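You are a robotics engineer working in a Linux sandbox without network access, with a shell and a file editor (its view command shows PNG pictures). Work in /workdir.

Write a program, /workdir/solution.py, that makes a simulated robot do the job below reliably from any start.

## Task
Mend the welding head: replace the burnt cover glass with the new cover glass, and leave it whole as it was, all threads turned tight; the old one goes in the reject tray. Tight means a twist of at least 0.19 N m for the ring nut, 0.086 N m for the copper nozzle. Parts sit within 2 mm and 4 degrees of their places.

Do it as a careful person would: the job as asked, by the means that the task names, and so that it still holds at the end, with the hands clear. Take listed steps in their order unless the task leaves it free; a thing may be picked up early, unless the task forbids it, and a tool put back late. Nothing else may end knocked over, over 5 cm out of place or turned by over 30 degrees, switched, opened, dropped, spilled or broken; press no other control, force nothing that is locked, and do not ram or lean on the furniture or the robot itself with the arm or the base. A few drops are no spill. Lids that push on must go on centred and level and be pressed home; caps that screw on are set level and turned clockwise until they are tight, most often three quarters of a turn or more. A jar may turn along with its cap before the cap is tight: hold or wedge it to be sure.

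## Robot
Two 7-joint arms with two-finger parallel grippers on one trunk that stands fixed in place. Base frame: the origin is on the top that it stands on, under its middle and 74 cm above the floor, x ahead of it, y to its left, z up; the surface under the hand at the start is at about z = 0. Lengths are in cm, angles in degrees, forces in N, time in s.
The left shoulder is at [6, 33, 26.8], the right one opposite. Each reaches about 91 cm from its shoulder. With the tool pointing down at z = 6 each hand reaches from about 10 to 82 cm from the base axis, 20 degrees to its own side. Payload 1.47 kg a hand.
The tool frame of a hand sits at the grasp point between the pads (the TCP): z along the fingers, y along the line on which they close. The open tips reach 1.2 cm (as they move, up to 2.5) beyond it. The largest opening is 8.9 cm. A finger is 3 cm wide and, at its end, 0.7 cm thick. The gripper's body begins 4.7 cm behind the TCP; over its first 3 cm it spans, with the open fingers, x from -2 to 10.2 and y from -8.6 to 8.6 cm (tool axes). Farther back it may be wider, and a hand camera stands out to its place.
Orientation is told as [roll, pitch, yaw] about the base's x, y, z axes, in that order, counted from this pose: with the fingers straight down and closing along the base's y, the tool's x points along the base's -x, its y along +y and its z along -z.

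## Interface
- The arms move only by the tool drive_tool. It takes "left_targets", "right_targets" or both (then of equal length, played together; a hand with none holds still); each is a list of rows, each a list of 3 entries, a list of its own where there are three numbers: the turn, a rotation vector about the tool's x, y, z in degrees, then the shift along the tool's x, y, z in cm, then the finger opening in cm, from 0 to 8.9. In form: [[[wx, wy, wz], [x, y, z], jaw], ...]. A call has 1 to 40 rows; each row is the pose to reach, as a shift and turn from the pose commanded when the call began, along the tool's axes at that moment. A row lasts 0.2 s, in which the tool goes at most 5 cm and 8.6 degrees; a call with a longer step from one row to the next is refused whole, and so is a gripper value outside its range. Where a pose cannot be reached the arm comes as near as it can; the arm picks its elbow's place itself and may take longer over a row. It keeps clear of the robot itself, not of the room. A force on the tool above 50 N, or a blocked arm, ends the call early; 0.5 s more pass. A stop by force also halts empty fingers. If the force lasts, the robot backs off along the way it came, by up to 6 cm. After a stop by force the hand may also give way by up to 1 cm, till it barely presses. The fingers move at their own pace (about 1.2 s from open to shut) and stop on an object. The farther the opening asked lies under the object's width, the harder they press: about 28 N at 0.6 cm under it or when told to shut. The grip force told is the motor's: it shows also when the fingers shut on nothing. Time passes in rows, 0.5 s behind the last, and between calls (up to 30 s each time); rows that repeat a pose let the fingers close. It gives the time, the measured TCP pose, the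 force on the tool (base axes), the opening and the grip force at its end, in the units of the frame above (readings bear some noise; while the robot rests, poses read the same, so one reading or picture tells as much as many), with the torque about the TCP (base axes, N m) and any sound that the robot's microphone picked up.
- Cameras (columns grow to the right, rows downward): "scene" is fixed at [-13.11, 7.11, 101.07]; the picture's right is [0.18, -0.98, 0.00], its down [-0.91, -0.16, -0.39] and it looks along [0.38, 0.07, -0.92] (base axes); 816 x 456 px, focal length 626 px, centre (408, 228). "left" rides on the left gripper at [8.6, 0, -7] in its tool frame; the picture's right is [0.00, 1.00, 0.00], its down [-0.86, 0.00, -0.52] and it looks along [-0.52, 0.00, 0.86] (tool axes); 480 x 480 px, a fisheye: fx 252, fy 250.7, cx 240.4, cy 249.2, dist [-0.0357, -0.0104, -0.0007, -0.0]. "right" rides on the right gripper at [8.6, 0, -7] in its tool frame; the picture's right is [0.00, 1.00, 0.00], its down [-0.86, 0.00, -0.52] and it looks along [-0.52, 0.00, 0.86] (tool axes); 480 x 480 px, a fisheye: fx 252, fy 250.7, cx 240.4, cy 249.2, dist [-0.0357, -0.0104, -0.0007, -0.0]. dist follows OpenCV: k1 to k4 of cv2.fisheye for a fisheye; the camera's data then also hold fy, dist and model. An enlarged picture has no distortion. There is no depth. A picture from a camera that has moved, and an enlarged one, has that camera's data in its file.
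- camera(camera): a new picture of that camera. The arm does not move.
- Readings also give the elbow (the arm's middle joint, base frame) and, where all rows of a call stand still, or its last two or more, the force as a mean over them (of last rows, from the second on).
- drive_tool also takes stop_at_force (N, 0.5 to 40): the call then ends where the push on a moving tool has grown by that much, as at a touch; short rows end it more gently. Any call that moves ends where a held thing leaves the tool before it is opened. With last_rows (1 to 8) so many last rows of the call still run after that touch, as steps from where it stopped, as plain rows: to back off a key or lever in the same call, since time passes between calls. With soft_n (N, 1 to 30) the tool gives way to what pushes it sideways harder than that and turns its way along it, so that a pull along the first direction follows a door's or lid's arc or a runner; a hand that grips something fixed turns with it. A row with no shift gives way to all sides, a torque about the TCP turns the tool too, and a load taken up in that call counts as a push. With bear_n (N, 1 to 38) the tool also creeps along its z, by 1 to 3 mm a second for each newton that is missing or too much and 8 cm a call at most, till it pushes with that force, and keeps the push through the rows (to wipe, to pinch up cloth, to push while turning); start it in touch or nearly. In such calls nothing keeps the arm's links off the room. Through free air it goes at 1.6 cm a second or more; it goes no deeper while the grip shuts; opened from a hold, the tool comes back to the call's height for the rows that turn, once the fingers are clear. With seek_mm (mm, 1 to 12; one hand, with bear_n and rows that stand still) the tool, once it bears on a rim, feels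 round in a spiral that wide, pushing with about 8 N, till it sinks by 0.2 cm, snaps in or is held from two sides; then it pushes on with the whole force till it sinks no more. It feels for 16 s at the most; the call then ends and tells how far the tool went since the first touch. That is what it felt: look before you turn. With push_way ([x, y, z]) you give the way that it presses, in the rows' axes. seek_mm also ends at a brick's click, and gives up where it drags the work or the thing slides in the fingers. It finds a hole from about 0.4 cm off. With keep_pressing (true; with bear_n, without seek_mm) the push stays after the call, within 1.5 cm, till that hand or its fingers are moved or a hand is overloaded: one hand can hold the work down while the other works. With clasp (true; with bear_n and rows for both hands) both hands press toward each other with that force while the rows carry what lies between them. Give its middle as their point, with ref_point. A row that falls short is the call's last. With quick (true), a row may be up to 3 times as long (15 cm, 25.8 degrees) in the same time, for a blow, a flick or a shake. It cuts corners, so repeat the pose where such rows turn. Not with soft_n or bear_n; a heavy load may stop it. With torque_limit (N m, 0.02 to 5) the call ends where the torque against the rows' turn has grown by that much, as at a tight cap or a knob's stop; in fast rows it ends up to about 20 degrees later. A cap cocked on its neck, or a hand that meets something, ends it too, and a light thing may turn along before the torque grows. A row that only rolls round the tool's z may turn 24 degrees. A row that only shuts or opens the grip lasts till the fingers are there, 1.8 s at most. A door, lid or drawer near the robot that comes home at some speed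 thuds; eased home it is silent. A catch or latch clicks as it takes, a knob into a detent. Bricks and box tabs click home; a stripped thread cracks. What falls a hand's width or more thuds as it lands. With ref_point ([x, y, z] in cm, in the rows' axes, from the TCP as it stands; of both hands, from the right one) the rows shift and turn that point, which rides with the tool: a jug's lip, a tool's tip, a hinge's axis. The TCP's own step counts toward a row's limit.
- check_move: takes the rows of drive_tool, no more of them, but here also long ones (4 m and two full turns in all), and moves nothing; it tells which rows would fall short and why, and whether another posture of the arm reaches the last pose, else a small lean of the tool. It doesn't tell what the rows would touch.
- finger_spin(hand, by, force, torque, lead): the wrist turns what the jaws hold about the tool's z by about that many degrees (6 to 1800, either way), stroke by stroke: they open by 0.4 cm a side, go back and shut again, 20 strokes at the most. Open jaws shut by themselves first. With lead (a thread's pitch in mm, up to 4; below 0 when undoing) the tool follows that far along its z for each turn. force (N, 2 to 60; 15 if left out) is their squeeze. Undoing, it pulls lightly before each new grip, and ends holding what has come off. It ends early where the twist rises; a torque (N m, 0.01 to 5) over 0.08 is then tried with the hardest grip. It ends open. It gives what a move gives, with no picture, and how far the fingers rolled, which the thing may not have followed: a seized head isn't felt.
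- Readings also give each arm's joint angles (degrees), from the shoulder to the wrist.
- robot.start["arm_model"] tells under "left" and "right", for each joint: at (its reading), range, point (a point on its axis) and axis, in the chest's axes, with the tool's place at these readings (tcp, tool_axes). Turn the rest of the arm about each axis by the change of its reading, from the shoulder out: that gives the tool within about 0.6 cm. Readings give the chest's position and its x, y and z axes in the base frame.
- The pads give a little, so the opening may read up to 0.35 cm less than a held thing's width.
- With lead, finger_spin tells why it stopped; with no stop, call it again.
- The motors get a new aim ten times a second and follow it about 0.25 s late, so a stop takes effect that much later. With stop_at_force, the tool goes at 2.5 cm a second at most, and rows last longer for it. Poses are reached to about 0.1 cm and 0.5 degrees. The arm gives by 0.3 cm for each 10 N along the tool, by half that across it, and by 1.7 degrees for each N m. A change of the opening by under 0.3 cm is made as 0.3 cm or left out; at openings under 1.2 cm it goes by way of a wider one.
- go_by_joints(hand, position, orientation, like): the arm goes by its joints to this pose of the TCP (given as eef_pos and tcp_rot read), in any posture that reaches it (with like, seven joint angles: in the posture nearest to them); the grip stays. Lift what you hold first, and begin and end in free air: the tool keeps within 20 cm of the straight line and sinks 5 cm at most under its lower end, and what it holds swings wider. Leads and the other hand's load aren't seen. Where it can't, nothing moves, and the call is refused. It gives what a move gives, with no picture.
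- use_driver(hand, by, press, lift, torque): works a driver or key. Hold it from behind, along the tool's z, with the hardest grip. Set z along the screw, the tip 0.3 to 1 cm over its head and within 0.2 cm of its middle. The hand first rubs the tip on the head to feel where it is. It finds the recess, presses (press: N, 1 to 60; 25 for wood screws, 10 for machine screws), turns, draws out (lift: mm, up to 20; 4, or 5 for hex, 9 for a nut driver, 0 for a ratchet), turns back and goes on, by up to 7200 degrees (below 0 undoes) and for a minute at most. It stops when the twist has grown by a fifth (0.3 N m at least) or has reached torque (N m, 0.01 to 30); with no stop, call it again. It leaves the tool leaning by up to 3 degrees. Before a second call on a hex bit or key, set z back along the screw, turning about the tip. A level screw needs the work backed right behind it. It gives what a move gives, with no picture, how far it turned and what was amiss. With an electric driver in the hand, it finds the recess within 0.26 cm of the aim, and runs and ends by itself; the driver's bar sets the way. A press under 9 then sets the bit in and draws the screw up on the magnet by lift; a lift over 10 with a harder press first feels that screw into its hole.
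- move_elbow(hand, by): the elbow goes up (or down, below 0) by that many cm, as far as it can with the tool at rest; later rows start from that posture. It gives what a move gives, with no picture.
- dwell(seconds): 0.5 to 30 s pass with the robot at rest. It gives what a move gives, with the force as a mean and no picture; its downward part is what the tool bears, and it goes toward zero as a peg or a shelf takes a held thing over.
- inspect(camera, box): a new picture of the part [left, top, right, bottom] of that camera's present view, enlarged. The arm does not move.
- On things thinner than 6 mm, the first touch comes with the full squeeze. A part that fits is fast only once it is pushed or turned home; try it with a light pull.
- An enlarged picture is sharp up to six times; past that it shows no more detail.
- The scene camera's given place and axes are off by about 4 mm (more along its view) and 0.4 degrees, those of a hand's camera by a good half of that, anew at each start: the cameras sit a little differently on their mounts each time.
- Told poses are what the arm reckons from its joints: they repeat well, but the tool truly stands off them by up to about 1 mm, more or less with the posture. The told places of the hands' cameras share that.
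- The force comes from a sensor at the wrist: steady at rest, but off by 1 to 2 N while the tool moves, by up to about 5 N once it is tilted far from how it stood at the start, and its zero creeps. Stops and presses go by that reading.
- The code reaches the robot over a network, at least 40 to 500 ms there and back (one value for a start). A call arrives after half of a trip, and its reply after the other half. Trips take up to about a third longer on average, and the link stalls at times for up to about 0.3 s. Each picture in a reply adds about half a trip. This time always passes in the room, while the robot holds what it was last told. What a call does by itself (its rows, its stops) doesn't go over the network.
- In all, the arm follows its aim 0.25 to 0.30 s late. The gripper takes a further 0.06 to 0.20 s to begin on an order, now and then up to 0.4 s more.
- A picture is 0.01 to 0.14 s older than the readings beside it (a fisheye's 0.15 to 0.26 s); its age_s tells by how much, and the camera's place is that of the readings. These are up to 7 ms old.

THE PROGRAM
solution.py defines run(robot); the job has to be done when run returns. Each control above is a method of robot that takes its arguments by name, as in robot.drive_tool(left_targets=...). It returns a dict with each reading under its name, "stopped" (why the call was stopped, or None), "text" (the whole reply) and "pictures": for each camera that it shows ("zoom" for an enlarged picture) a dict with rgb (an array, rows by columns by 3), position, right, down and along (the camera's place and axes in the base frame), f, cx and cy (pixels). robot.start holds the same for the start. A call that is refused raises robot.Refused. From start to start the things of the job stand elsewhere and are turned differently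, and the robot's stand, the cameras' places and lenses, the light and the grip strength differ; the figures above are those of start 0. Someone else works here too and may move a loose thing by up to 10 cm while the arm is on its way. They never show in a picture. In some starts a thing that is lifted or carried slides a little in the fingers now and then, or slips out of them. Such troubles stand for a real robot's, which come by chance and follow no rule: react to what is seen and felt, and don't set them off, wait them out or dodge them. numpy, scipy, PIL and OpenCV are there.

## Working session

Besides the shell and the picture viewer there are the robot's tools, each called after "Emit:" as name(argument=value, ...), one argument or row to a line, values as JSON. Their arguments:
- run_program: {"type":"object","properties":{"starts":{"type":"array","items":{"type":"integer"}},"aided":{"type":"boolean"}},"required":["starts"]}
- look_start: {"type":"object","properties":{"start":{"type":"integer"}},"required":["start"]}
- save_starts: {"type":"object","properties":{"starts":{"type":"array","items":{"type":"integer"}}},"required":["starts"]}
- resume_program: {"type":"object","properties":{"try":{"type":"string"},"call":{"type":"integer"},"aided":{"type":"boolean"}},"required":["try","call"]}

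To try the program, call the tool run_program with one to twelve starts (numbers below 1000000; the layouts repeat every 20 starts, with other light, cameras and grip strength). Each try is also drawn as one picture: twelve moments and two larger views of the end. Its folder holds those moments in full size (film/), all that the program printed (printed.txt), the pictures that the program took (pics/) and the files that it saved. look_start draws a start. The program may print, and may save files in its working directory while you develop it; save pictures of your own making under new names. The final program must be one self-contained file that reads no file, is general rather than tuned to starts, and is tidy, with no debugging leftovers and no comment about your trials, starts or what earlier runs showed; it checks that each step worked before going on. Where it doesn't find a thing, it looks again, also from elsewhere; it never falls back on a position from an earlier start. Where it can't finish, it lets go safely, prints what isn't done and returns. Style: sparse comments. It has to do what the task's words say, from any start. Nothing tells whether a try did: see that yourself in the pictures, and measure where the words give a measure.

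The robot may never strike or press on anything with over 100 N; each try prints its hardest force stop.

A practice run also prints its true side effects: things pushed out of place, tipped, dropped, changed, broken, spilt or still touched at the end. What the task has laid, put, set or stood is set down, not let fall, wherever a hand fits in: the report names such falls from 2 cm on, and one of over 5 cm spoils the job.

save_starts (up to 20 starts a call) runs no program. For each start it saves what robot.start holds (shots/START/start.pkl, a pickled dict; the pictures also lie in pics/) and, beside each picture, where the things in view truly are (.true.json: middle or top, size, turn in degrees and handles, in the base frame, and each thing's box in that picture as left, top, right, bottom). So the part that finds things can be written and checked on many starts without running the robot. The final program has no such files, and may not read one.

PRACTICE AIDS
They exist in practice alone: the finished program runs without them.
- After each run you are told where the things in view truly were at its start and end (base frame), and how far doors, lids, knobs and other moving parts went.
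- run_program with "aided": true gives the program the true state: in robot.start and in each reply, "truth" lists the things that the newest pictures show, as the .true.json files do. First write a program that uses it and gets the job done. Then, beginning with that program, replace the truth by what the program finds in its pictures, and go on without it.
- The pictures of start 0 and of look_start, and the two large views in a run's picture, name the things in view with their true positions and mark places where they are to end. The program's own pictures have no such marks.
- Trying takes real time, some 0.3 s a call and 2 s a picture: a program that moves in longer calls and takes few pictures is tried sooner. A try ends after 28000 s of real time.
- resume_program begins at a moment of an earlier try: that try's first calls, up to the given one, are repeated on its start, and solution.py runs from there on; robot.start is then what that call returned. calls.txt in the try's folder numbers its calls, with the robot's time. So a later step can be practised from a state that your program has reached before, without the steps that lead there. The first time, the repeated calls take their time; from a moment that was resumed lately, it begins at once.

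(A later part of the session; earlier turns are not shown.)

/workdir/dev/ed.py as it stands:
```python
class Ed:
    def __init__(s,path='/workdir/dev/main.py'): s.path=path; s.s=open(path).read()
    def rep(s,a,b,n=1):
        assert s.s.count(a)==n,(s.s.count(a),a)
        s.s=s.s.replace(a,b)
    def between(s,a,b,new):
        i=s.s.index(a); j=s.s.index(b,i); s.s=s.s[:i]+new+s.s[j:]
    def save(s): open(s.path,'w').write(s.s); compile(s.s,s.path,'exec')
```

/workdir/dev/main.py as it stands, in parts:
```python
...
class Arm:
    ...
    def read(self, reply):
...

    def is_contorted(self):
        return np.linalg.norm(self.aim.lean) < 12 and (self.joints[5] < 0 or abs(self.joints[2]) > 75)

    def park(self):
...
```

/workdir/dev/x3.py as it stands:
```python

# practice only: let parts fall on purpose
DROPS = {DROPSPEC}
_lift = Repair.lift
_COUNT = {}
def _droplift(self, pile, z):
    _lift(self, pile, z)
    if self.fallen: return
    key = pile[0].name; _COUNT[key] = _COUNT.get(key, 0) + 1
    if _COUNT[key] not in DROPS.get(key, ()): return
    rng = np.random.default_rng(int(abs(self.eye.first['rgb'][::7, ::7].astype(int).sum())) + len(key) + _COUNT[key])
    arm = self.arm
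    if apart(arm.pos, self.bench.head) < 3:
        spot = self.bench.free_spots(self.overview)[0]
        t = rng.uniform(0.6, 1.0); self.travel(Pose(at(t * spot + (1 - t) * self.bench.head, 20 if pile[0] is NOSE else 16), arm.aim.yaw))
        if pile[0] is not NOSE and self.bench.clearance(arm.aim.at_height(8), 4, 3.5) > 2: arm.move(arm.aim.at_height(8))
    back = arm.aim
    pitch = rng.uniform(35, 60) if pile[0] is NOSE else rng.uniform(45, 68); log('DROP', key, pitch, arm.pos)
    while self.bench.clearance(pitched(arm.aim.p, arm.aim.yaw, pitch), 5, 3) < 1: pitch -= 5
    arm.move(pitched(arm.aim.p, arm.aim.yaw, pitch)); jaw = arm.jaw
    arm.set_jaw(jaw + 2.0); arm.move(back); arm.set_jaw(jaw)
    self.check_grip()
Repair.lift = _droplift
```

```bash
cd /workdir && sed -n 400,800p dev/main.py
```

```text
            points = part.points(foot + at(u[6:], 0))
            return np.concatenate([Camera(view.picture, u[:6] * spread).gaps(points, match.outline)
                                   for view, match in sightings] + [0.12 * u[:6]])

        u = least_squares(gaps, np.zeros(8)).x
        self.mount = u[:6] * spread
        return foot + at(u[6:], 0)


# ---------------------------------------------------------------- bench

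def grid(xs, ys, z):
    return np.stack(np.meshgrid(xs, ys, [float(z)], indexing="ij"), -1)[:, :, 0]


def column(centre, radius, top):
    return at(centre, top) + np.concatenate([ROUND[::3] * radius, ROUND[::9] * radius / 2])


def block(centre, xs, ys, top):
    return at(centre, 0) + grid(*(np.linspace(a, b, int((b - a) / 1.2) + 2) for a, b in (xs, ys)), top).reshape(-1, 3)


class Bench:
    """What stands about, as points that carry the height of the thing's top."""

    GRID = grid(np.arange(-5, 70), np.arange(-40, 55), 0)

    def __init__(self):
        self.head = self.tray = self.tray_axes = None
        self.places = {}
        self.things = {
            "mast": np.concatenate([column((0, 0), 5, 5), block((0, 0), (-12, 7.4), (-3.2, 3.2), 10.6)]
                                   + [column((x, 0), 1.9, 100) for x in (0, -3, -6)]),
            "arms": np.concatenate([column(centre, 6.5, 40) for centre in SHOULDER.values()])}

    def add_part(self, part, foot, axis=UP):
        self.places[part] = foot
        ends = [foot + axis * along for along in (-part.stand, (part.height - part.stand) / 2, part.height)]
        bulge = part.width / 2 * np.hypot(*axis[:2])
        self.things[part.name] = np.concatenate([column(end, part.width / 2, end[2] + bulge) for end in ends[2 * (bulge < 0.3):]])

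    def add_head(self, nozzle):
        self.head = nozzle
        for part in (BURNT, GAS, SEAL, NOSE):
            self.add_part(part, at(nozzle, part.home))
        self.things["head"] = np.concatenate([
            block(nozzle, (-5.6, 9.7), (-7.4, 7.4), PLATE), block(nozzle, (-4.2, 4.6), (-4.9, 4.9), BODY),
            block(nozzle, (4.6, 12), (-1.8, 1.8), 4.9), block(nozzle, (-2, 2), (-6.5, -4.9), 3.6),
            column(nozzle, 2.1, 8.5)])
        self.things["wall"] = grid([nozzle[0] + 42], np.arange(-60, 60, 3), 100).reshape(-1, 3)

    def add_leaflet(self, view):
        """The leaflet is pale, stands beyond the head and leans back from its front edge."""
        light = view.rgb[..., 1]
        pale = (abs(view.tints[0] + 0.02) < 0.06) & (light > 0.9 * np.median(light[view.tints[0] > 0.08]))
        mask = (view.sample(pale, self.GRID) > 0.5) & (self.GRID[..., 0] > self.things["head"][:, 0].max() - 2)
        mask = ndimage.binary_opening(ndimage.binary_closing(mask, np.ones((3, 3))), np.ones((2, 7)))
        depth = np.cumsum(np.maximum.accumulate(mask, axis=0), axis=0)
        points = (self.GRID + np.minimum(2 * depth, 27)[..., None] * UP)[::2, ::2].reshape(-1, 3)
        self.things["leaflet"] = points[points[:, 2] > 0]

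    def add_tray(self, view):
        """Fit the tray's rectangle over yellow and off the bare table; False if it is not in view."""
        points = grid(np.arange(-10, 65, 0.4), np.arange(-45, 50, 0.4), 2.0)
        score = view.sample((view.tints[2] > 0.2) & (view.tints[1] < 0.2), points) - view.bare(points)
        around, fits = grid(*[np.linspace(-7.2, 7.2, 37)] * 2, 0), []
        for angle in range(0, 180, 6):
            inside = (abs(around @ turn(UP * angle)) <= (5.6, 4.6, 0)).all(-1)
            cover = cv2.filter2D(score, -1, inside / inside.sum())
            fits.append((cover.max(), angle, cover.argmax()))
        cover, angle, index = max(fits)
        if cover < 0.55:
            return False
        self.tray, self.tray_axes = at(points.reshape(-1, 3)[index], TRAY_FLOOR), turn(UP * angle)
        rim = block((0, 0), (-5.6, 5.6), (-4.6, 4.6), 2.5)
        self.things["tray"] = rim[(abs(rim[:, :2]) > (5.5, 4.5)).any(1)] @ self.tray_axes.T + at(self.tray, 0)
        return True

    def floor(self, point):
        """The height of the top under this point."""
        x, y, _ = point - self.head
        if -4.2 < x < 4.6 and abs(y) < 4.9:
            return BODY
        if -5.6 < x < 9.7 and abs(y) < 7.4:
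            return PLATE
        in_tray = self.tray is not None and (abs((point - self.tray) @ self.tray_axes)[:2] < (5.6, 4.6)).all()
        return TRAY_FLOOR if in_tray else TABLE

    def skyline(self):
        """The height over which the hand is clear of the work."""
        return max(10.6, self.places[NOSE][2] + NOSE.height) if NOSE.name in self.things else 10.6

    def on_leaflet(self, point):
        return bool((np.hypot(*(self.things["leaflet"] - point).T[:2]) < 1.5).any())

    def clearance(self, pose, jaw, hang, spare=0.0):
        """The gap round the hand, leaving out what is within spare of its axis."""
        tops = np.concatenate(list(self.things.values()))
        levels = (0, 3, 7, 12, 18) if np.linalg.norm(pose.lean) > 12 else (18,)
        points = np.concatenate([np.minimum(tops, (np.inf, np.inf, pose.p[2] + level)) for level in levels])
        x, y, z = ((points - pose.p) @ pose.axes @ DOWN).T
        side = jaw / 2
        boxes = [(0, side, side, -hang), (0, FINGER, side + 0.8, -TIP), (0, FINGER, side + 1.6, -1),
                 (0, 1.9, side + 4.2, 1.8), (0, 3.8, 6.5, 4.7), (4, 3, 2.5, 11), (-6.3, 4.3, 2.5, 4.7), (-5, 2, 1.5, 1.5)]
        gaps = np.min([np.max([abs(x - middle) - long, abs(y) - wide, bottom - z, z - 34], axis=0)
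                       for middle, long, wide, bottom in boxes], axis=0)
        return gaps[np.hypot(x, y) >= spare].min()

    def free_spots(self, view):
        """Places on the bare table with room for the hand, best first."""
        room = ndimage.distance_transform_edt(view.bare(self.GRID) > 0.5)
        spots = []
        for spot, free in zip(self.GRID[::2, ::2].reshape(-1, 3), room[::2, ::2].ravel()):
            if free >= 4 and 14 < spot[0] < 48 and -30 < spot[1] < self.head[1] and apart(spot, SHOULDER["right"]) > 21:
                crowding = sum(max(0, (5 if name in ("head", "tray") else 12) - np.hypot(*(points - spot).T[:2]).min()) ** 2
                               for name, points in self.things.items() if len(points))
                spots.append((crowding + 4 * max(0, 6 - free) + apart(spot, self.head) + 0.5 * spot[1], spot))
        return [spot for _, spot in sorted(spots, key=lambda entry: entry[0])]


# ---------------------------------------------------------------- the job

class Repair:
    LOOKOUTS = [(25, 0, 36), (28, -16, 36), (27, 16, 36), (38, -6, 38), (20, -8, 26)]
    HUBS = [(x, y) for x in (17, 22, 28) for y in (-16, -6, 4, 14)]

    def __init__(self, robot):
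        self.robot = robot
        self.arm = Arm(robot, "right")
        self.eye = Eye(robot, self.arm)
        self.bench = Bench()
        self.overview = self.stroke = None
        self.held, self.fallen = (), set()
        self.engaged = NUT_THREAD

    # ---- getting about

    @property
    def hang(self):
        """How far the fingertips or their load reach below the TCP."""
        return TIP if not self.held else 7.6 if NOSE in self.held else 3.5

    def plan(self, goal, *then):
        """A clear route to the goal from which the arm also reaches the poses after it."""
        start = self.arm.aim
        rise, drop = (pose.at_height(max(self.bench.skyline() + self.hang + 1.8, pose.p[2])) for pose in (start, goal))
        routes = [[goal]]
        if apart(start.p, goal.p) > 2 or abs(start.yaw - goal.yaw) > 5:
            hubs = [at(hub, max(rise.p[2], drop.p[2])) for hub in self.HUBS]
            routes += [[rise, drop, goal]] + [[rise, Pose(hub, start.yaw), Pose(hub, goal.yaw), drop, goal] for hub in hubs]

        def cost(route):
            track = path([start, *route], 2.5, 20, 20)
            gaps = [self.bench.clearance(pose, self.arm.opening, self.hang if self.held else 0) for pose in track]
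            return len(track) + sum(30 * max(0, 1.5 - gap) + max(0, 3 - gap) for gap in gaps)

        return next((route for route in sorted(routes, key=cost)[:4] if self.arm.reaches(*route, *then)), None)

    def travel(self, goal, *then):
        if self.arm.is_contorted():
            self.rise(30)
            self.arm.repose(self.LOOKOUTS[1], [50, -20, 0, 110, 0, 90, -130])
        route = self.plan(goal, *then)
        arrived = route is not None and self.arm.move(*route, rest=1)
        self.check_grip()
        if arrived:
            self.arm.true_up(goal)
        return arrived

    def yaws(self, point, step=15):
        """The yaws that the wrist allows over the point."""
        outward = bearing(point[:2] - SHOULDER["right"])
        return [yaw for yaw in range(-300, 120, step) if outward - 350 < yaw < outward - 10]

    def hover(self, point, low, high, shun=()):
        """Go over the point, turned so that the hand fits when it comes down to the height low."""
        def cost(yaw):
            gap = self.bench.clearance(Pose(at(point, low), yaw), self.arm.opening + 0.8, 0, spare=2.8)
            habit = 250 * sum(abs(yaw - other) < 50 for other in shun) - 20 * (abs(yaw - self.arm.aim.yaw) < 5)
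            return 400 * max(0, 0.8 - gap) + 60 * max(0, 2 - gap) + abs(yaw) + habit

        yaws = sorted(self.yaws(point), key=cost)[:10]
        inward = heading(bearing(point[:2] - SHOULDER["right"]) + 90)
        # Close to the shoulder, the arm only gets down with its fingers leaning inward.
        for lean in (0, 5, 10) if apart(point, SHOULDER["right"]) < 21 else (0,):
            for yaw in yaws:
                poses = (Pose(at(point, z), yaw, lean * inward) for z in np.arange(high, 30))
                pose = next((pose for pose in poses if self.bench.clearance(pose, self.arm.opening, 0) > 0.5), None)
                if pose and self.travel(pose, pose.at_height(low - 0.5)):
                    return
        raise OutOfReach(f"the hand cannot get to {np.round(point[:2])}")

    def over(self, point, z):
        """The hand as it is turned now, with its pads over the point."""
        aim = self.arm.aim
        return Pose(at(point - 2.2 * aim.axes[:, 2], z), aim.yaw, aim.lean)

    def rise(self, z):
        self.arm.move(self.arm.aim.at_height(max(z, self.arm.aim.p[2])), step=2.5, rest=1)

    # ---- finding things

    def views(self):
        """Wide pictures, from where the hand is and then from other places."""
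        yield self.eye.wide()
        for lookout in self.LOOKOUTS:
            if self.travel(Pose(lookout, 0)):
                yield self.eye.wide()

    def look_over(self):
        self.travel(Pose(self.LOOKOUTS[0], 0))
        self.overview = self.eye.wide()

    def is_bare(self, spot):
        return self.eye.wide().bare(np.concatenate([spot + ROUND * radius for radius in (1, 2, 3)])).mean() > 0.9

    def standing(self, view, part):
        """Where a close view shows the part standing, in the head or on some top; None if it does not."""
        bench = self.bench
        found = [match for match in view.matches(part, part.home) if apart(match.foot, bench.head) < 1]
        for floor in FLOORS:
            for under in (0, GAS.height) if part is SEAL else (0,):
                found += [match for match in view.matches(part, floor + under + part.stand)
                          if bench.floor(match.foot) == floor and apart(match.foot, bench.head) > 2.5]
        best = min(found, key=lambda match: match.misfit, default=None)
        return best.foot if best and best.misfit < 0.08 else None

    def traces(self, view, part):
        """Where a wide view shows something of the part's size and colour, however it lies; likeliest first."""
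        bench = self.bench
        known = np.array([bench.head + (11, 0, -11)] + [place + UP * other.height / 2 for other, place in bench.places.items()
                                                       if other is not part and other.name in bench.things])

        def solid(z):
            return [patch.middle for patch in view.patches(part, z)
                    if 1.9 < patch.length < 4.6 and patch.area > 0.28 * patch.length ** 2]

        spots = [spot for spot in solid(part.home + part.height / 2) if apart(spot, bench.head) < 1.5]
        for floor in FLOORS:
            spots += [spot for spot in solid(floor + (5.3 if part is NOSE else 1.1)) if abs(bench.floor(spot) - floor) < 0.5]
        spots = [spot for spot in spots if apart(spot, (22, 0)) < 50 and not bench.on_leaflet(spot)
                 and all(apart(other, spot) > 1.6 for other in view.on_level(view.project(known), spot[2]))]
        return sorted(spots, key=lambda spot: apart(spot, bench.places.get(part, bench.head)))

    def examine(self, part, spot):
        """Look at the spot from several sides; gives the foot and axis of the part if it is there."""
        views, feet, yaws = [], [], []
        while len(yaws) < (6 if views else 2):
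            high = 21 if part is NOSE else spot[2] + 7.5
            self.hover(spot, high - 2, high, yaws)
            yaws.append(self.arm.aim.yaw)
            view = self.eye.close(spot, 4.5)
            foot, patch = self.standing(view, part), view.patch_at(part, spot, 1)
            if foot is not None:
                if any(np.linalg.norm(foot - other) < 0.18 for other in feet + [at(self.bench.head, part.home)]):
                    return foot, UP
                feet.append(foot)
            if patch:
                spot = patch.middle
                for other in views:
                    misfit, foot, axis = fit_anyhow(part, [other, view], spot, self.bench.floor(spot))
                    if misfit < (0.07 if part is NOSE else 0.09):
                        return foot, axis
                views.append(view)

    def locate(self, part):
        """Search the bench for the part; gives its foot and its axis."""
        tried = []
        for view in self.views():
            for spot in self.traces(view, part)[:8]:
                if all(np.linalg.norm(spot - other) > 2 for other in tried):
                    tried.append(spot)
                    with suppress(OutOfReach):
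                        found = self.examine(part, spot)
                        if found:
                            self.bench.add_part(part, *found)
                            return found
        raise Trouble(f"the {part.name} is not to be found")

    def close_in(self, part):
        """Hover over the part and measure where its foot is, looking for it if it has gone."""
        def hover(place, shun=()):
            low = place[2] + part.grip - (GAS.height if part is SEAL and self.on_gas(place) else 0)
            self.hover(place, low, place[2] + part.height + (4.6 if part is NOSE else 6.5), shun)

        yaws = []
        while part not in self.fallen and len(yaws) < 2:
            place = self.bench.places[part]
            hover(place, yaws)
            foot = self.standing(self.eye.close(place + UP * part.height / 2), part)
            if foot is not None:
                self.bench.add_part(part, foot)
                if np.linalg.norm(foot - place) < 1.2:
                    return foot
            yaws.append(self.arm.aim.yaw)
        foot = self.stand_up(part)
        hover(foot)
        return foot

    def on_gas(self, seal):
        under = GAS.home if apart(seal, self.bench.head) < 1.5 else self.bench.floor(seal) + GAS.stand
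        return seal[2] > under + GAS.height / 2

    def find_tray(self):
        if not any(self.bench.add_tray(view) for view in self.views()):
            raise Trouble("the reject tray is not to be seen")

    def find_glass(self):
        for view in self.views():
            for spot in self.traces(view, GLASS):
                return self.bench.add_part(GLASS, at(spot, self.bench.floor(spot)))
        raise Trouble("the new glass is not to be seen")

    def find_head(self):
        for view in self.views():
            # The leaflet beyond the head has pictures of the nozzle.
            seen = [match.foot for match in view.matches(NOSE, NOSE.home)
                    if match.misfit < 0.22 and view.shows_shield(match.foot)]
            if seen:
                self.bench.add_head(min(seen, key=lambda foot: foot[0]))
                self.bench.add_leaflet(view)
                if self.sight_head():
                    return
        raise Trouble("the welding head is not to be seen")

    def sight_head(self):
        """See the nozzle from several sides, which also tells how the camera sits on the hand."""
        head, seen = self.bench.head, []
        for height, yaw in ((27, -30), (21.5, -30), (21.5, 55), (27, 55), (24, 10), (24, -70)):
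            if self.travel(Pose(at(head + (0.5, -2.5, 0), height), yaw)):
                view = self.eye.close(head + UP * NOSE.height / 2)
                seen += [(view, match) for match in view.matches(NOSE, NOSE.home)[:1] if match.misfit < 0.08]
            if len(seen) == 3:
                self.bench.add_head(self.eye.calibrate(NOSE, seen))
                return True
        return False

    def survey(self):
        Arm(self.robot, "left").park()
        self.arm.move(Pose(at(self.LOOKOUTS[0], self.arm.aim.p[2]), 0), rest=1)
        self.find_head()
        self.look_over()
        self.find_tray()
        self.find_glass()

    # ---- the ring nut

    def nut_pose(self, yaw, z=NUT_GRIP):
        return Pose(at(self.bench.head, z), yaw)

    def find_stroke(self):
        """The widest run of yaws (first, middle, last) through which the open hand can turn round the nut."""
        stroke = (0, 0, 0)
        for middle in (0, -200, 55, -120):
            route = self.plan(self.nut_pose(middle, 21.5), self.nut_pose(middle))
            ends = [middle, middle]
            for side, step, most in ((0, -11.25, 102), (1, 11.25, 57)) if route else ():
                while abs(ends[side] + step - middle) < most:
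                    pose = self.nut_pose(ends[side] + step)
                    if self.bench.clearance(pose, NUT_JAW, 0, spare=2.8) < 0.5:
                        break
                    if not self.arm.reaches(*route, self.nut_pose(middle), pose):
                        break
                    ends[side] += step
            stroke = max(stroke, (ends[0], middle, ends[1]), key=np.ptp)
            if np.ptp(stroke) >= 78:
                break
        if np.ptp(stroke) < 20:
            raise Trouble("there is no room to turn the ring nut")
        return stroke

    def go_over_nut(self, z):
        self.stroke = self.stroke or self.find_stroke()
        if not self.travel(self.nut_pose(self.stroke[1], z), self.nut_pose(self.stroke[1])):
            raise Mishap("the hand did not get to the head")

    def nut_height(self):
        return NUT_LOOSE - NUT_PITCH * np.clip(self.engaged, 0, NUT_THREAD) / 360

    def regrip_nut(self, yaw):
        self.release(NUT_JAW)
        self.arm.true_up(self.nut_pose(self.arm.aim.yaw, self.arm.aim.p[2]))
        self.arm.move(self.nut_pose(self.arm.aim.yaw, self.nut_height()), self.nut_pose(yaw, self.nut_height()))
        self.squeeze(NOSE)

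    def screw(self, yaw, **options):
        """Turn the gripped nut to this yaw, following its thread; False if the turn ended early."""
        start = self.arm.aim
        end = self.nut_pose(yaw, start.p[2] + NUT_PITCH * (yaw - start.yaw) / 360)
        count = max(1, int(np.ceil(abs(yaw - start.yaw) / 22.6)))
        free = self.arm.play([start.toward(end, (i + 1) / count) for i in range(count)], **options)
        self.engaged -= self.arm.aim.yaw - start.yaw
        return free

    def undo_nut(self):
        """Unscrew the ring nut and lift the nose off by it."""
        self.arm.set_jaw(NUT_JAW)
        self.go_over_nut(21.5)
        first, middle, last = self.stroke
        self.arm.move(self.nut_pose(middle, 17.5), step=2.5)
```

```bash
cd /workdir && sed -n 800,1200p dev/main.py
```

```text
        self.arm.move(self.nut_pose(middle, 17.5), step=2.5)
        if not self.arm.move(self.nut_pose(middle, self.nut_height()), step=0.5, stop_at_force=8):
            raise Mishap("the hand met something on its way to the ring nut")
        while self.engaged > -NUT_THREAD:
            self.regrip_nut(first)
            if not self.screw(last) and self.arm.aim.yaw < first + 10:
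                raise Mishap("the ring nut does not turn")
            if self.engaged < 0 and self.arm.move(self.arm.aim.shifted(UP * 0.8), step=0.1, stop_at_force=6):
                self.engaged = 0
                self.arm.move(self.nut_pose(middle, self.arm.aim.p[2]))
                return self.lift((NOSE,), 20.5)
        raise Trouble("the ring nut does not come off")

    def tighten_nut(self):
        first, middle, last = self.stroke
        self.held = ()
        while self.screw(first, torque_limit=0.15) or not self.arm.stopped:
            if self.engaged > NUT_THREAD + 720 or self.arm.aim.yaw > last - 5:
                self.engaged = 0
                raise Mishap("the ring nut does not catch its thread")
            self.regrip_nut(last)
        if self.engaged < NUT_THREAD - 280:
            raise Mishap("the ring nut jams on its thread")
        self.engaged = NUT_THREAD
        self.release(NUT_JAW)
        zero = self.arm.twist
        self.regrip_nut(self.arm.aim.yaw + 22.5 * max(0, (last - self.arm.aim.yaw) // 22.5))
        most, turned = 0.0, True
        for _ in range(60):
            if not turned or self.arm.aim.yaw - 3 < first:
                self.regrip_nut(last)
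            turned = self.screw(self.arm.aim.yaw - 3)
            most = max(most, self.arm.twist - zero)
            if most > NUT_TWIST:
                break
        self.release(NUT_JAW)
        self.arm.move(self.nut_pose(middle))
        self.rise(21.5)
        if most < 0.22:
            raise Trouble("the ring nut does not get tight")

    # ---- carrying

    def holds(self):
        return self.arm.opening > self.arm.jaw + 0.2

    def lose(self, parts):
        self.fallen.update(parts)
        self.bench.places.update({part: at(self.arm.pos, 0) for part in parts})
        raise Mishap(f"the {parts[0].name} slipped out of the fingers")

    def check_grip(self):
        if self.held and not self.holds():
            self.lose(self.held)

    def squeeze(self, part, width=None):
        width = width or part.width
        self.arm.set_jaw(width - 0.65)
        if not width - 0.4 < self.arm.opening < width + 0.3:
            self.arm.set_jaw(width + 1.2)
            raise Mishap(f"the {part.name} is not between the fingers")

    def release(self, jaw=None):
        self.arm.set_jaw(jaw or self.held[0].width + 1.2)
        self.held = ()

    def lift(self, pile, z):
        self.held = pile
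        for part in pile:
            self.bench.things.pop(part.name, None)
        self.rise(z)
        self.check_grip()

    def pick(self, pile, foot):
        """Take the pile of parts from under the hovering hand."""
        base, high = pile[0], self.arm.aim.p[2]
        grip = self.over(self.bench.head if apart(foot, self.bench.head) < 0.22 else foot, foot[2] + base.grip)
        self.arm.move(grip.at_height(high), grip.at_height(min(high, grip.p[2] + 3.5)), step=2.5)
        if not self.arm.move(grip, step=0.5, stop_at_force=6):
            raise Mishap(f"the hand met something on its way to the {base.name}")
        self.squeeze(base)
        self.lift(pile, high)

    def in_hand(self):
        """How far the load has shifted in the fingers."""
        base, top = self.held[0], self.held[-1]
        under = sum(part.height for part in self.held[:-1])
        foot = self.arm.pos + UP * (under - base.grip - (NOSE_SAG if base is NOSE else 0))
        spread = (0.1, 0.1, 0.6) + ((0.7, 0.7) if base is NOSE else (3, 3))
        view = self.eye.close(foot + UP * top.height / 2)
        wall = foot - UP * under / 2 + base.width / 2 * ROUND[ROUND @ self.arm.axes[:, 0] > 0.75]
        if base is not top and view.sample(base.colour(*view.tints), wall).mean() < 0.15:
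            self.held = (top,)
            self.lose((base,))
        found = view.matches(top, foot[2], spread, foot)
        if not found or found[0].misfit > 0.08:
            return np.zeros(3)
        shift = found[0].foot - foot + under * (UP - turn(found[0].lean) @ UP)
        if np.linalg.norm(found[0].lean) > 5 or base is NOSE and np.hypot(*shift[:2]) > 0.3:
            raise Mishap(f"the {base.name} sits askew in the fingers")
        closing = self.arm.axes[:, 1]
        return shift * UP if base is NOSE else shift - closing * (shift @ closing)

    def touch_down(self, goal, depth):
        """Lower the load onto what is under it, at most depth below the goal; gives how far above that it bears."""
        self.arm.move(goal.at_height(self.arm.aim.p[2]), rest=1)
        if self.arm.move(goal.at_height(min(goal.p[2] + 1.3, self.arm.aim.p[2])), step=1.5, stop_at_force=6):
            self.arm.move(goal.shifted(-UP * depth), step=0.2, stop_at_force=4)
        self.check_grip()
        return self.arm.pos[2] - goal.p[2]

    def insert(self, z):
        """Put the load home in the head, with the TCP at the height z."""
        goal = self.over(self.bench.head, z).shifted(-self.in_hand())
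        gap = self.touch_down(goal, 0.7)
        if 0.3 < gap < 3:
            self.arm.seek(4)
            gap = self.arm.pos[2] - goal.p[2]
        # A glass that is in the mouth of its seat slides home as it is let go.
        if not -0.5 < gap < (0.75 if GLASS in self.held else 0.35):
            raise Mishap(f"the {self.held[0].name} does not go home")

    def leave(self, foot, within):
        """Let go of the pile that stands with its foot here, and see that it does."""
        pile = self.held
        self.release()
        for part in pile:
            self.bench.places[part] = foot
            foot = foot + UP * part.height
        self.confirm(pile[-1], within)

    def confirm(self, part, within):
        place = self.bench.places[part]
        self.rise(place[2] + part.height + 4.6)
        if np.linalg.norm(self.close_in(part) - place) > within:
            raise Mishap(f"the {part.name} is not where it was put")

    def set_down(self, foot):
        base = self.held[0]
        if self.touch_down(self.over(foot, foot[2] + base.grip), 1.2) > 1.0:
            raise Mishap(f"something is in the way of the {base.name}")
        self.leave(foot, 0.8)

    def lay_aside(self):
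        base = self.held[0]
        for _ in range(3):
            for _ in range(4):
                for spot in self.bench.free_spots(self.overview)[:1]:
                    with suppress(OutOfReach):
                        self.hover(spot, base.stand + base.grip, 21 if base is NOSE else 13)
                        if self.is_bare(spot):
                            return self.set_down(at(spot, base.stand))
                    self.bench.things[f"something at {spot}"] = column(spot, 2, 2.5)
            self.look_over()
        raise Trouble(f"there is no room to put the {base.name} down")

    def discard(self):
        for _ in range(4):
            tray = self.bench.tray
            self.hover(tray, TRAY_FLOOR + BURNT.grip, 15)
            self.find_tray()
            if apart(self.bench.tray, self.arm.pos) < 1.5:
                return self.set_down(self.bench.tray)
        raise Trouble("the reject tray does not stay in place")

    def fit(self):
        base = self.held[0]
        low = base.home + base.grip
        self.hover(self.bench.head, low, low + 3.2)
        self.insert(low)
        self.leave(at(self.bench.head, base.home), 0.22)

    def close_head(self):
        self.go_over_nut(20)
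        self.insert(NUT_LOOSE)
        self.bench.add_part(NOSE, self.bench.head)
        self.tighten_nut()
        self.confirm(NOSE, 0.3)

    # ---- fallen parts

    def holds_on(self, part, foot, axis):
        """Ways to grip a fallen part, best first: the pose, the width, and the swing and pitch to set it down with.

        A pitch of the hand stands it up or, if it is upside down, lays it on its side. Where that does not fit,
        it is only carried into the open. It is always laid with its top to the camera's side of the unswung hand.
        """
        middle = foot + axis * (NUT_WAIST if part is NOSE else part.height / 2)
        floor, holds = self.bench.floor(middle), []
        for yaw, pitch, top in product(self.yaws(middle, 5), (PITCHES[0], 0), (axis, -axis)[:2 - (part.stand > 0)]):
            axes = pitched(middle, yaw, pitch).axes
            across, tilt = top @ axes[:, 1], np.degrees(np.arctan2(-top @ heading(yaw), top[2]))
            if abs(across) < 0.12:
                width = part.width
                ends = [(abs(rest), 180 * (rest < 0), (pitch + tilt - rest + 180) % 360 - 180) for rest in (0, 90, -90, 180)]
            elif abs(across) > 0.97 and pitch == 0 and part is not NOSE:
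                width, ends = part.height + part.stand, [(90, 90 * np.sign(across), 0)]
            else:
                continue
            # The part sits toward the corner of the pads that is lowest when it has least room under it.
            aside = 0 if pitch == 0 else 0.5 if abs(top[2]) > 0.7 else -0.9
            corner = -TIP * axes[2, 2] + FINGER * abs(axes[2, 0])
            z = max(middle[2] + 1.3, floor + 0.15 + corner, (foot + axis * part.height)[2] - 4.3)
            side = middle - aside * axes[:, 0]
            pose = pitched(side + axes[:, 2] * (z - side[2]) / axes[2, 2], yaw, pitch)
            gap = min(self.bench.clearance(pose, width + 1.2, -TIP), 1.5)
            holds += [(rest + 300 * max(0, 0.2 - gap) - 10 * gap + 30 * abs(across), pose, width, swing, end)
                      for rest, swing, end in ends if PITCHES[0] - 4 < end < (30 if swing else PITCHES[1] + 4)]
        return [hold[1:] for hold in sorted(holds, key=lambda hold: hold[0])]

    def take_fallen(self, part, foot, axis):
        """Pick the part up; gives the swing and pitch to set it down with."""
        self.bench.things.pop(part.name)
        for pose, width, swing, pitch in self.holds_on(part, foot, axis)[:25]:
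            high = pose.at_height(pose.p[2] + 7)
            self.arm.set_jaw(width + (2.6 if part is NOSE else 1.2))
            if self.travel(high, pose):
                self.arm.move(pose.shifted(UP * 3), step=1.5, stop_at_force=6)
                if not self.arm.move(pose, step=0.2, stop_at_force=4):
                    self.arm.move(self.arm.aim.shifted(UP * 0.3), rest=1)
                if self.arm.pos[2] > pose.p[2] + 1.2:
                    self.rise(high.p[2])
                    self.arm.move(Pose(self.arm.aim.p, high.yaw))
                    continue
                self.squeeze(part, width)
                self.lift((part,), high.p[2])
                self.arm.move(Pose(high.p, high.yaw))
                return swing, pitch
        raise Trouble(f"the {part.name} lies out of reach")

    def set_down_turned(self, swing, pitch):
        """Set the load down where the hand has room to pitch both ways."""
        jaw = self.held[0].width + 1.2
        spots = self.bench.free_spots(self.overview)[::2] + [at(self.arm.pos, 0)]
        for spot, yaw in ((spot, yaw) for spot in spots for yaw in self.yaws(spot, 20)):
            turns = [pitched(at(spot, 3), yaw, angle) for angle in PITCHES]
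            swung = min(self.yaws(spot, 5), key=lambda other: abs((other - yaw - swing + 180) % 360 - 180))
            goal = pitched(at(spot, 6 if NOSE in self.held else 4), swung, pitch)
            if all(self.bench.clearance(pose, jaw, self.hang) > 1.5 for pose in [*turns, goal]) \
                    and self.travel(Pose(at(spot, 14), swung), goal.at_height(14), goal.at_height(2.3), *turns):
                self.touch_down(goal, goal.p[2] - 1.8)
                self.bench.places[self.held[0]] = spot
                self.release(self.arm.jaw + 1.85)
                self.rise(14)
                return self.arm.move(Pose(self.arm.aim.p, swung))
        raise Trouble(f"there is no room to turn the {self.held[0].name} over")

    def stand_up(self, part):
        """Find the part, wherever and however it lies, and get it to stand upright."""
        for _ in range(7):
            self.arm.set_jaw(part.width + 1.2)
            foot, axis = self.locate(part)
            if part.stand == 0 and axis[2] < 0:
                foot, axis = foot + axis * part.height, -axis
            if axis[2] > 0.99:
                self.bench.add_part(part, foot)
                self.fallen -= {GAS, SEAL} if part is SEAL and self.on_gas(foot) else {part}
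                return foot
            self.fallen.add(part)
            self.look_over()
            try:
                self.set_down_turned(*self.take_fallen(part, foot, axis))
            except Mishap as mishap:
                print("Trying again:", mishap)
                self.back_off(part)
        raise Trouble(f"the {part.name} cannot be stood up")

    # ---- the whole job

    def bring(self, pile, put):
        """Take the pile from wherever it stands and put it; start over if that goes wrong."""
        base, top = pile[0], pile[-1]
        for _ in range(6):
            try:
                if self.held:
                    self.lay_aside()
                self.arm.set_jaw(base.width + 1.2)
                foot = self.close_in(top)
                if base is NOSE and apart(foot, self.bench.head) < 1:
                    self.undo_nut()
                elif base is top or self.on_gas(foot):
                    self.pick(pile, foot - UP * sum(part.height for part in pile[:-1]))
                else:
                    if apart(foot, self.bench.head) < 4:
                        self.bring((top,), self.lay_aside)
                    for part in pile if put == self.fit else (base,):
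                        self.bring((part,), put)
                    return
                return put()
            except Mishap as mishap:
                print("Trying again:", mishap)
                self.back_off(base)
        raise Trouble(f"the {base.name} could not be put in its place")

    def back_off(self, part):
        if not (self.held and self.holds()):
            self.release(max(self.arm.jaw, part.width + 1.2))
        self.rise(self.bench.skyline() + self.hang + 1.8)

    def let_go(self):
        """Put down whatever is held, on a free spot if there is one, and draw clear."""
        try:
            if self.held:
                self.back_off(self.held[0])
            if self.held:
                self.lay_aside()
        except (Trouble, self.robot.Refused):
            if self.held:
                self.arm.move(self.arm.aim.at_height(2), step=0.3, stop_at_force=4)
        self.release(min(self.arm.opening + 1.2, 8.9))
        self.rise(30)

    def run(self):
        steps = [("find the head, the tray and the new glass", self.survey),
                 ("take the nose off", lambda: self.bring((NOSE,), self.lay_aside)),
                 ("take the rings out", lambda: self.bring((GAS, SEAL), self.lay_aside)),
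                 ("put the burnt glass in the tray", lambda: self.bring((BURNT,), self.discard)),
                 ("fit the new glass", lambda: self.bring((GLASS,), self.fit)),
                 ("put the rings back", lambda: self.bring((GAS, SEAL), self.fit)),
                 ("screw the nose on tight", lambda: self.bring((NOSE,), self.close_head))]
        for index, (_, step) in enumerate(steps):
            try:
                step()
            except (Trouble, self.robot.Refused) as trouble:
                print(f"Stopped: {trouble}. Not done: " + "; ".join(name for name, _ in steps[index:]))
                return self.let_go()
        self.rise(30)
        print("The cover glass is replaced and the ring nut is tight.")


def run(robot):
    Repair(robot).run()
```

```bash
cd /workdir && cp dev/main.py dev/main_v4.py && python3 - <<'E'
exec(open('dev/ed.py').read())
e=Ed()
e.rep("""    def is_contorted(self):
        return np.linalg.norm(self.aim.lean) < 12 and (self.joints[5] < 0 or abs(self.joints[2]) > 75)
""","""    def wrist_is_flipped(self):
        return np.linalg.norm(self.aim.lean) < 12 and self.joints[5] < 0
""")
e.rep("self.arm.is_contorted()","self.arm.wrist_is_flipped()")
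e.save()
E
awk 'length>120{print FILENAME":"NR": "length}' dev/main.py; python3 -m pyflakes dev/main.py 2>&1 | head; cp dev/main.py solution.py; cat dev/mk.sh; ls; ls dev
```

```text
dev/main.py:229: 123
dev/main.py:440: 130
dev/main.py:504: 122
dev/main.py:515: 124
dev/main.py:550: 124
dev/main.py:631: 126
dev/main.py:640: 125
dev/main.py:994: 125
python3.13: No module named pyflakes
#!/bin/sh
# mk.sh [dropspec]
cd /workdir
if [ -n "$1" ]; then (cat dev/main.py dev/dbg.py; sed "s/DROPSPEC/$1/" dev/x3.py) > solution.py; else cat dev/main.py dev/dbg.py > solution.py; fi
python3 -m py_compile solution.py && rm -rf __pycache__
dev
pics
runs
shots
solution.py
start0
v.png
C.py
L.sh
M.py
M.sh
base.py
dbg.py
e1.py
e2.py
e3.py
e4.py
e5.py
e6.py
e7.py
e8.py
e9.py
ed.py
job.py
lib.py
main.py
main_v1.py
main_v2.py
main_v3.py
main_v4.py
mk.sh
mk7.sh
motion.py
o.png
s1.py
sheet.py
slides.py
t1.py
t10.py
t11.py
t12.py
t13.py
t14.py
t15.py
t16.py
t17.py
t18.py
t19.py
t2.py
t20.py
t3.py
t4.py
t5.py
t6.py
t7.py
t8.py
t9.py
top.py
view.py
x1.py
x2.py
x3.py
x4.py
x5.py
x6.py
x7.py
```

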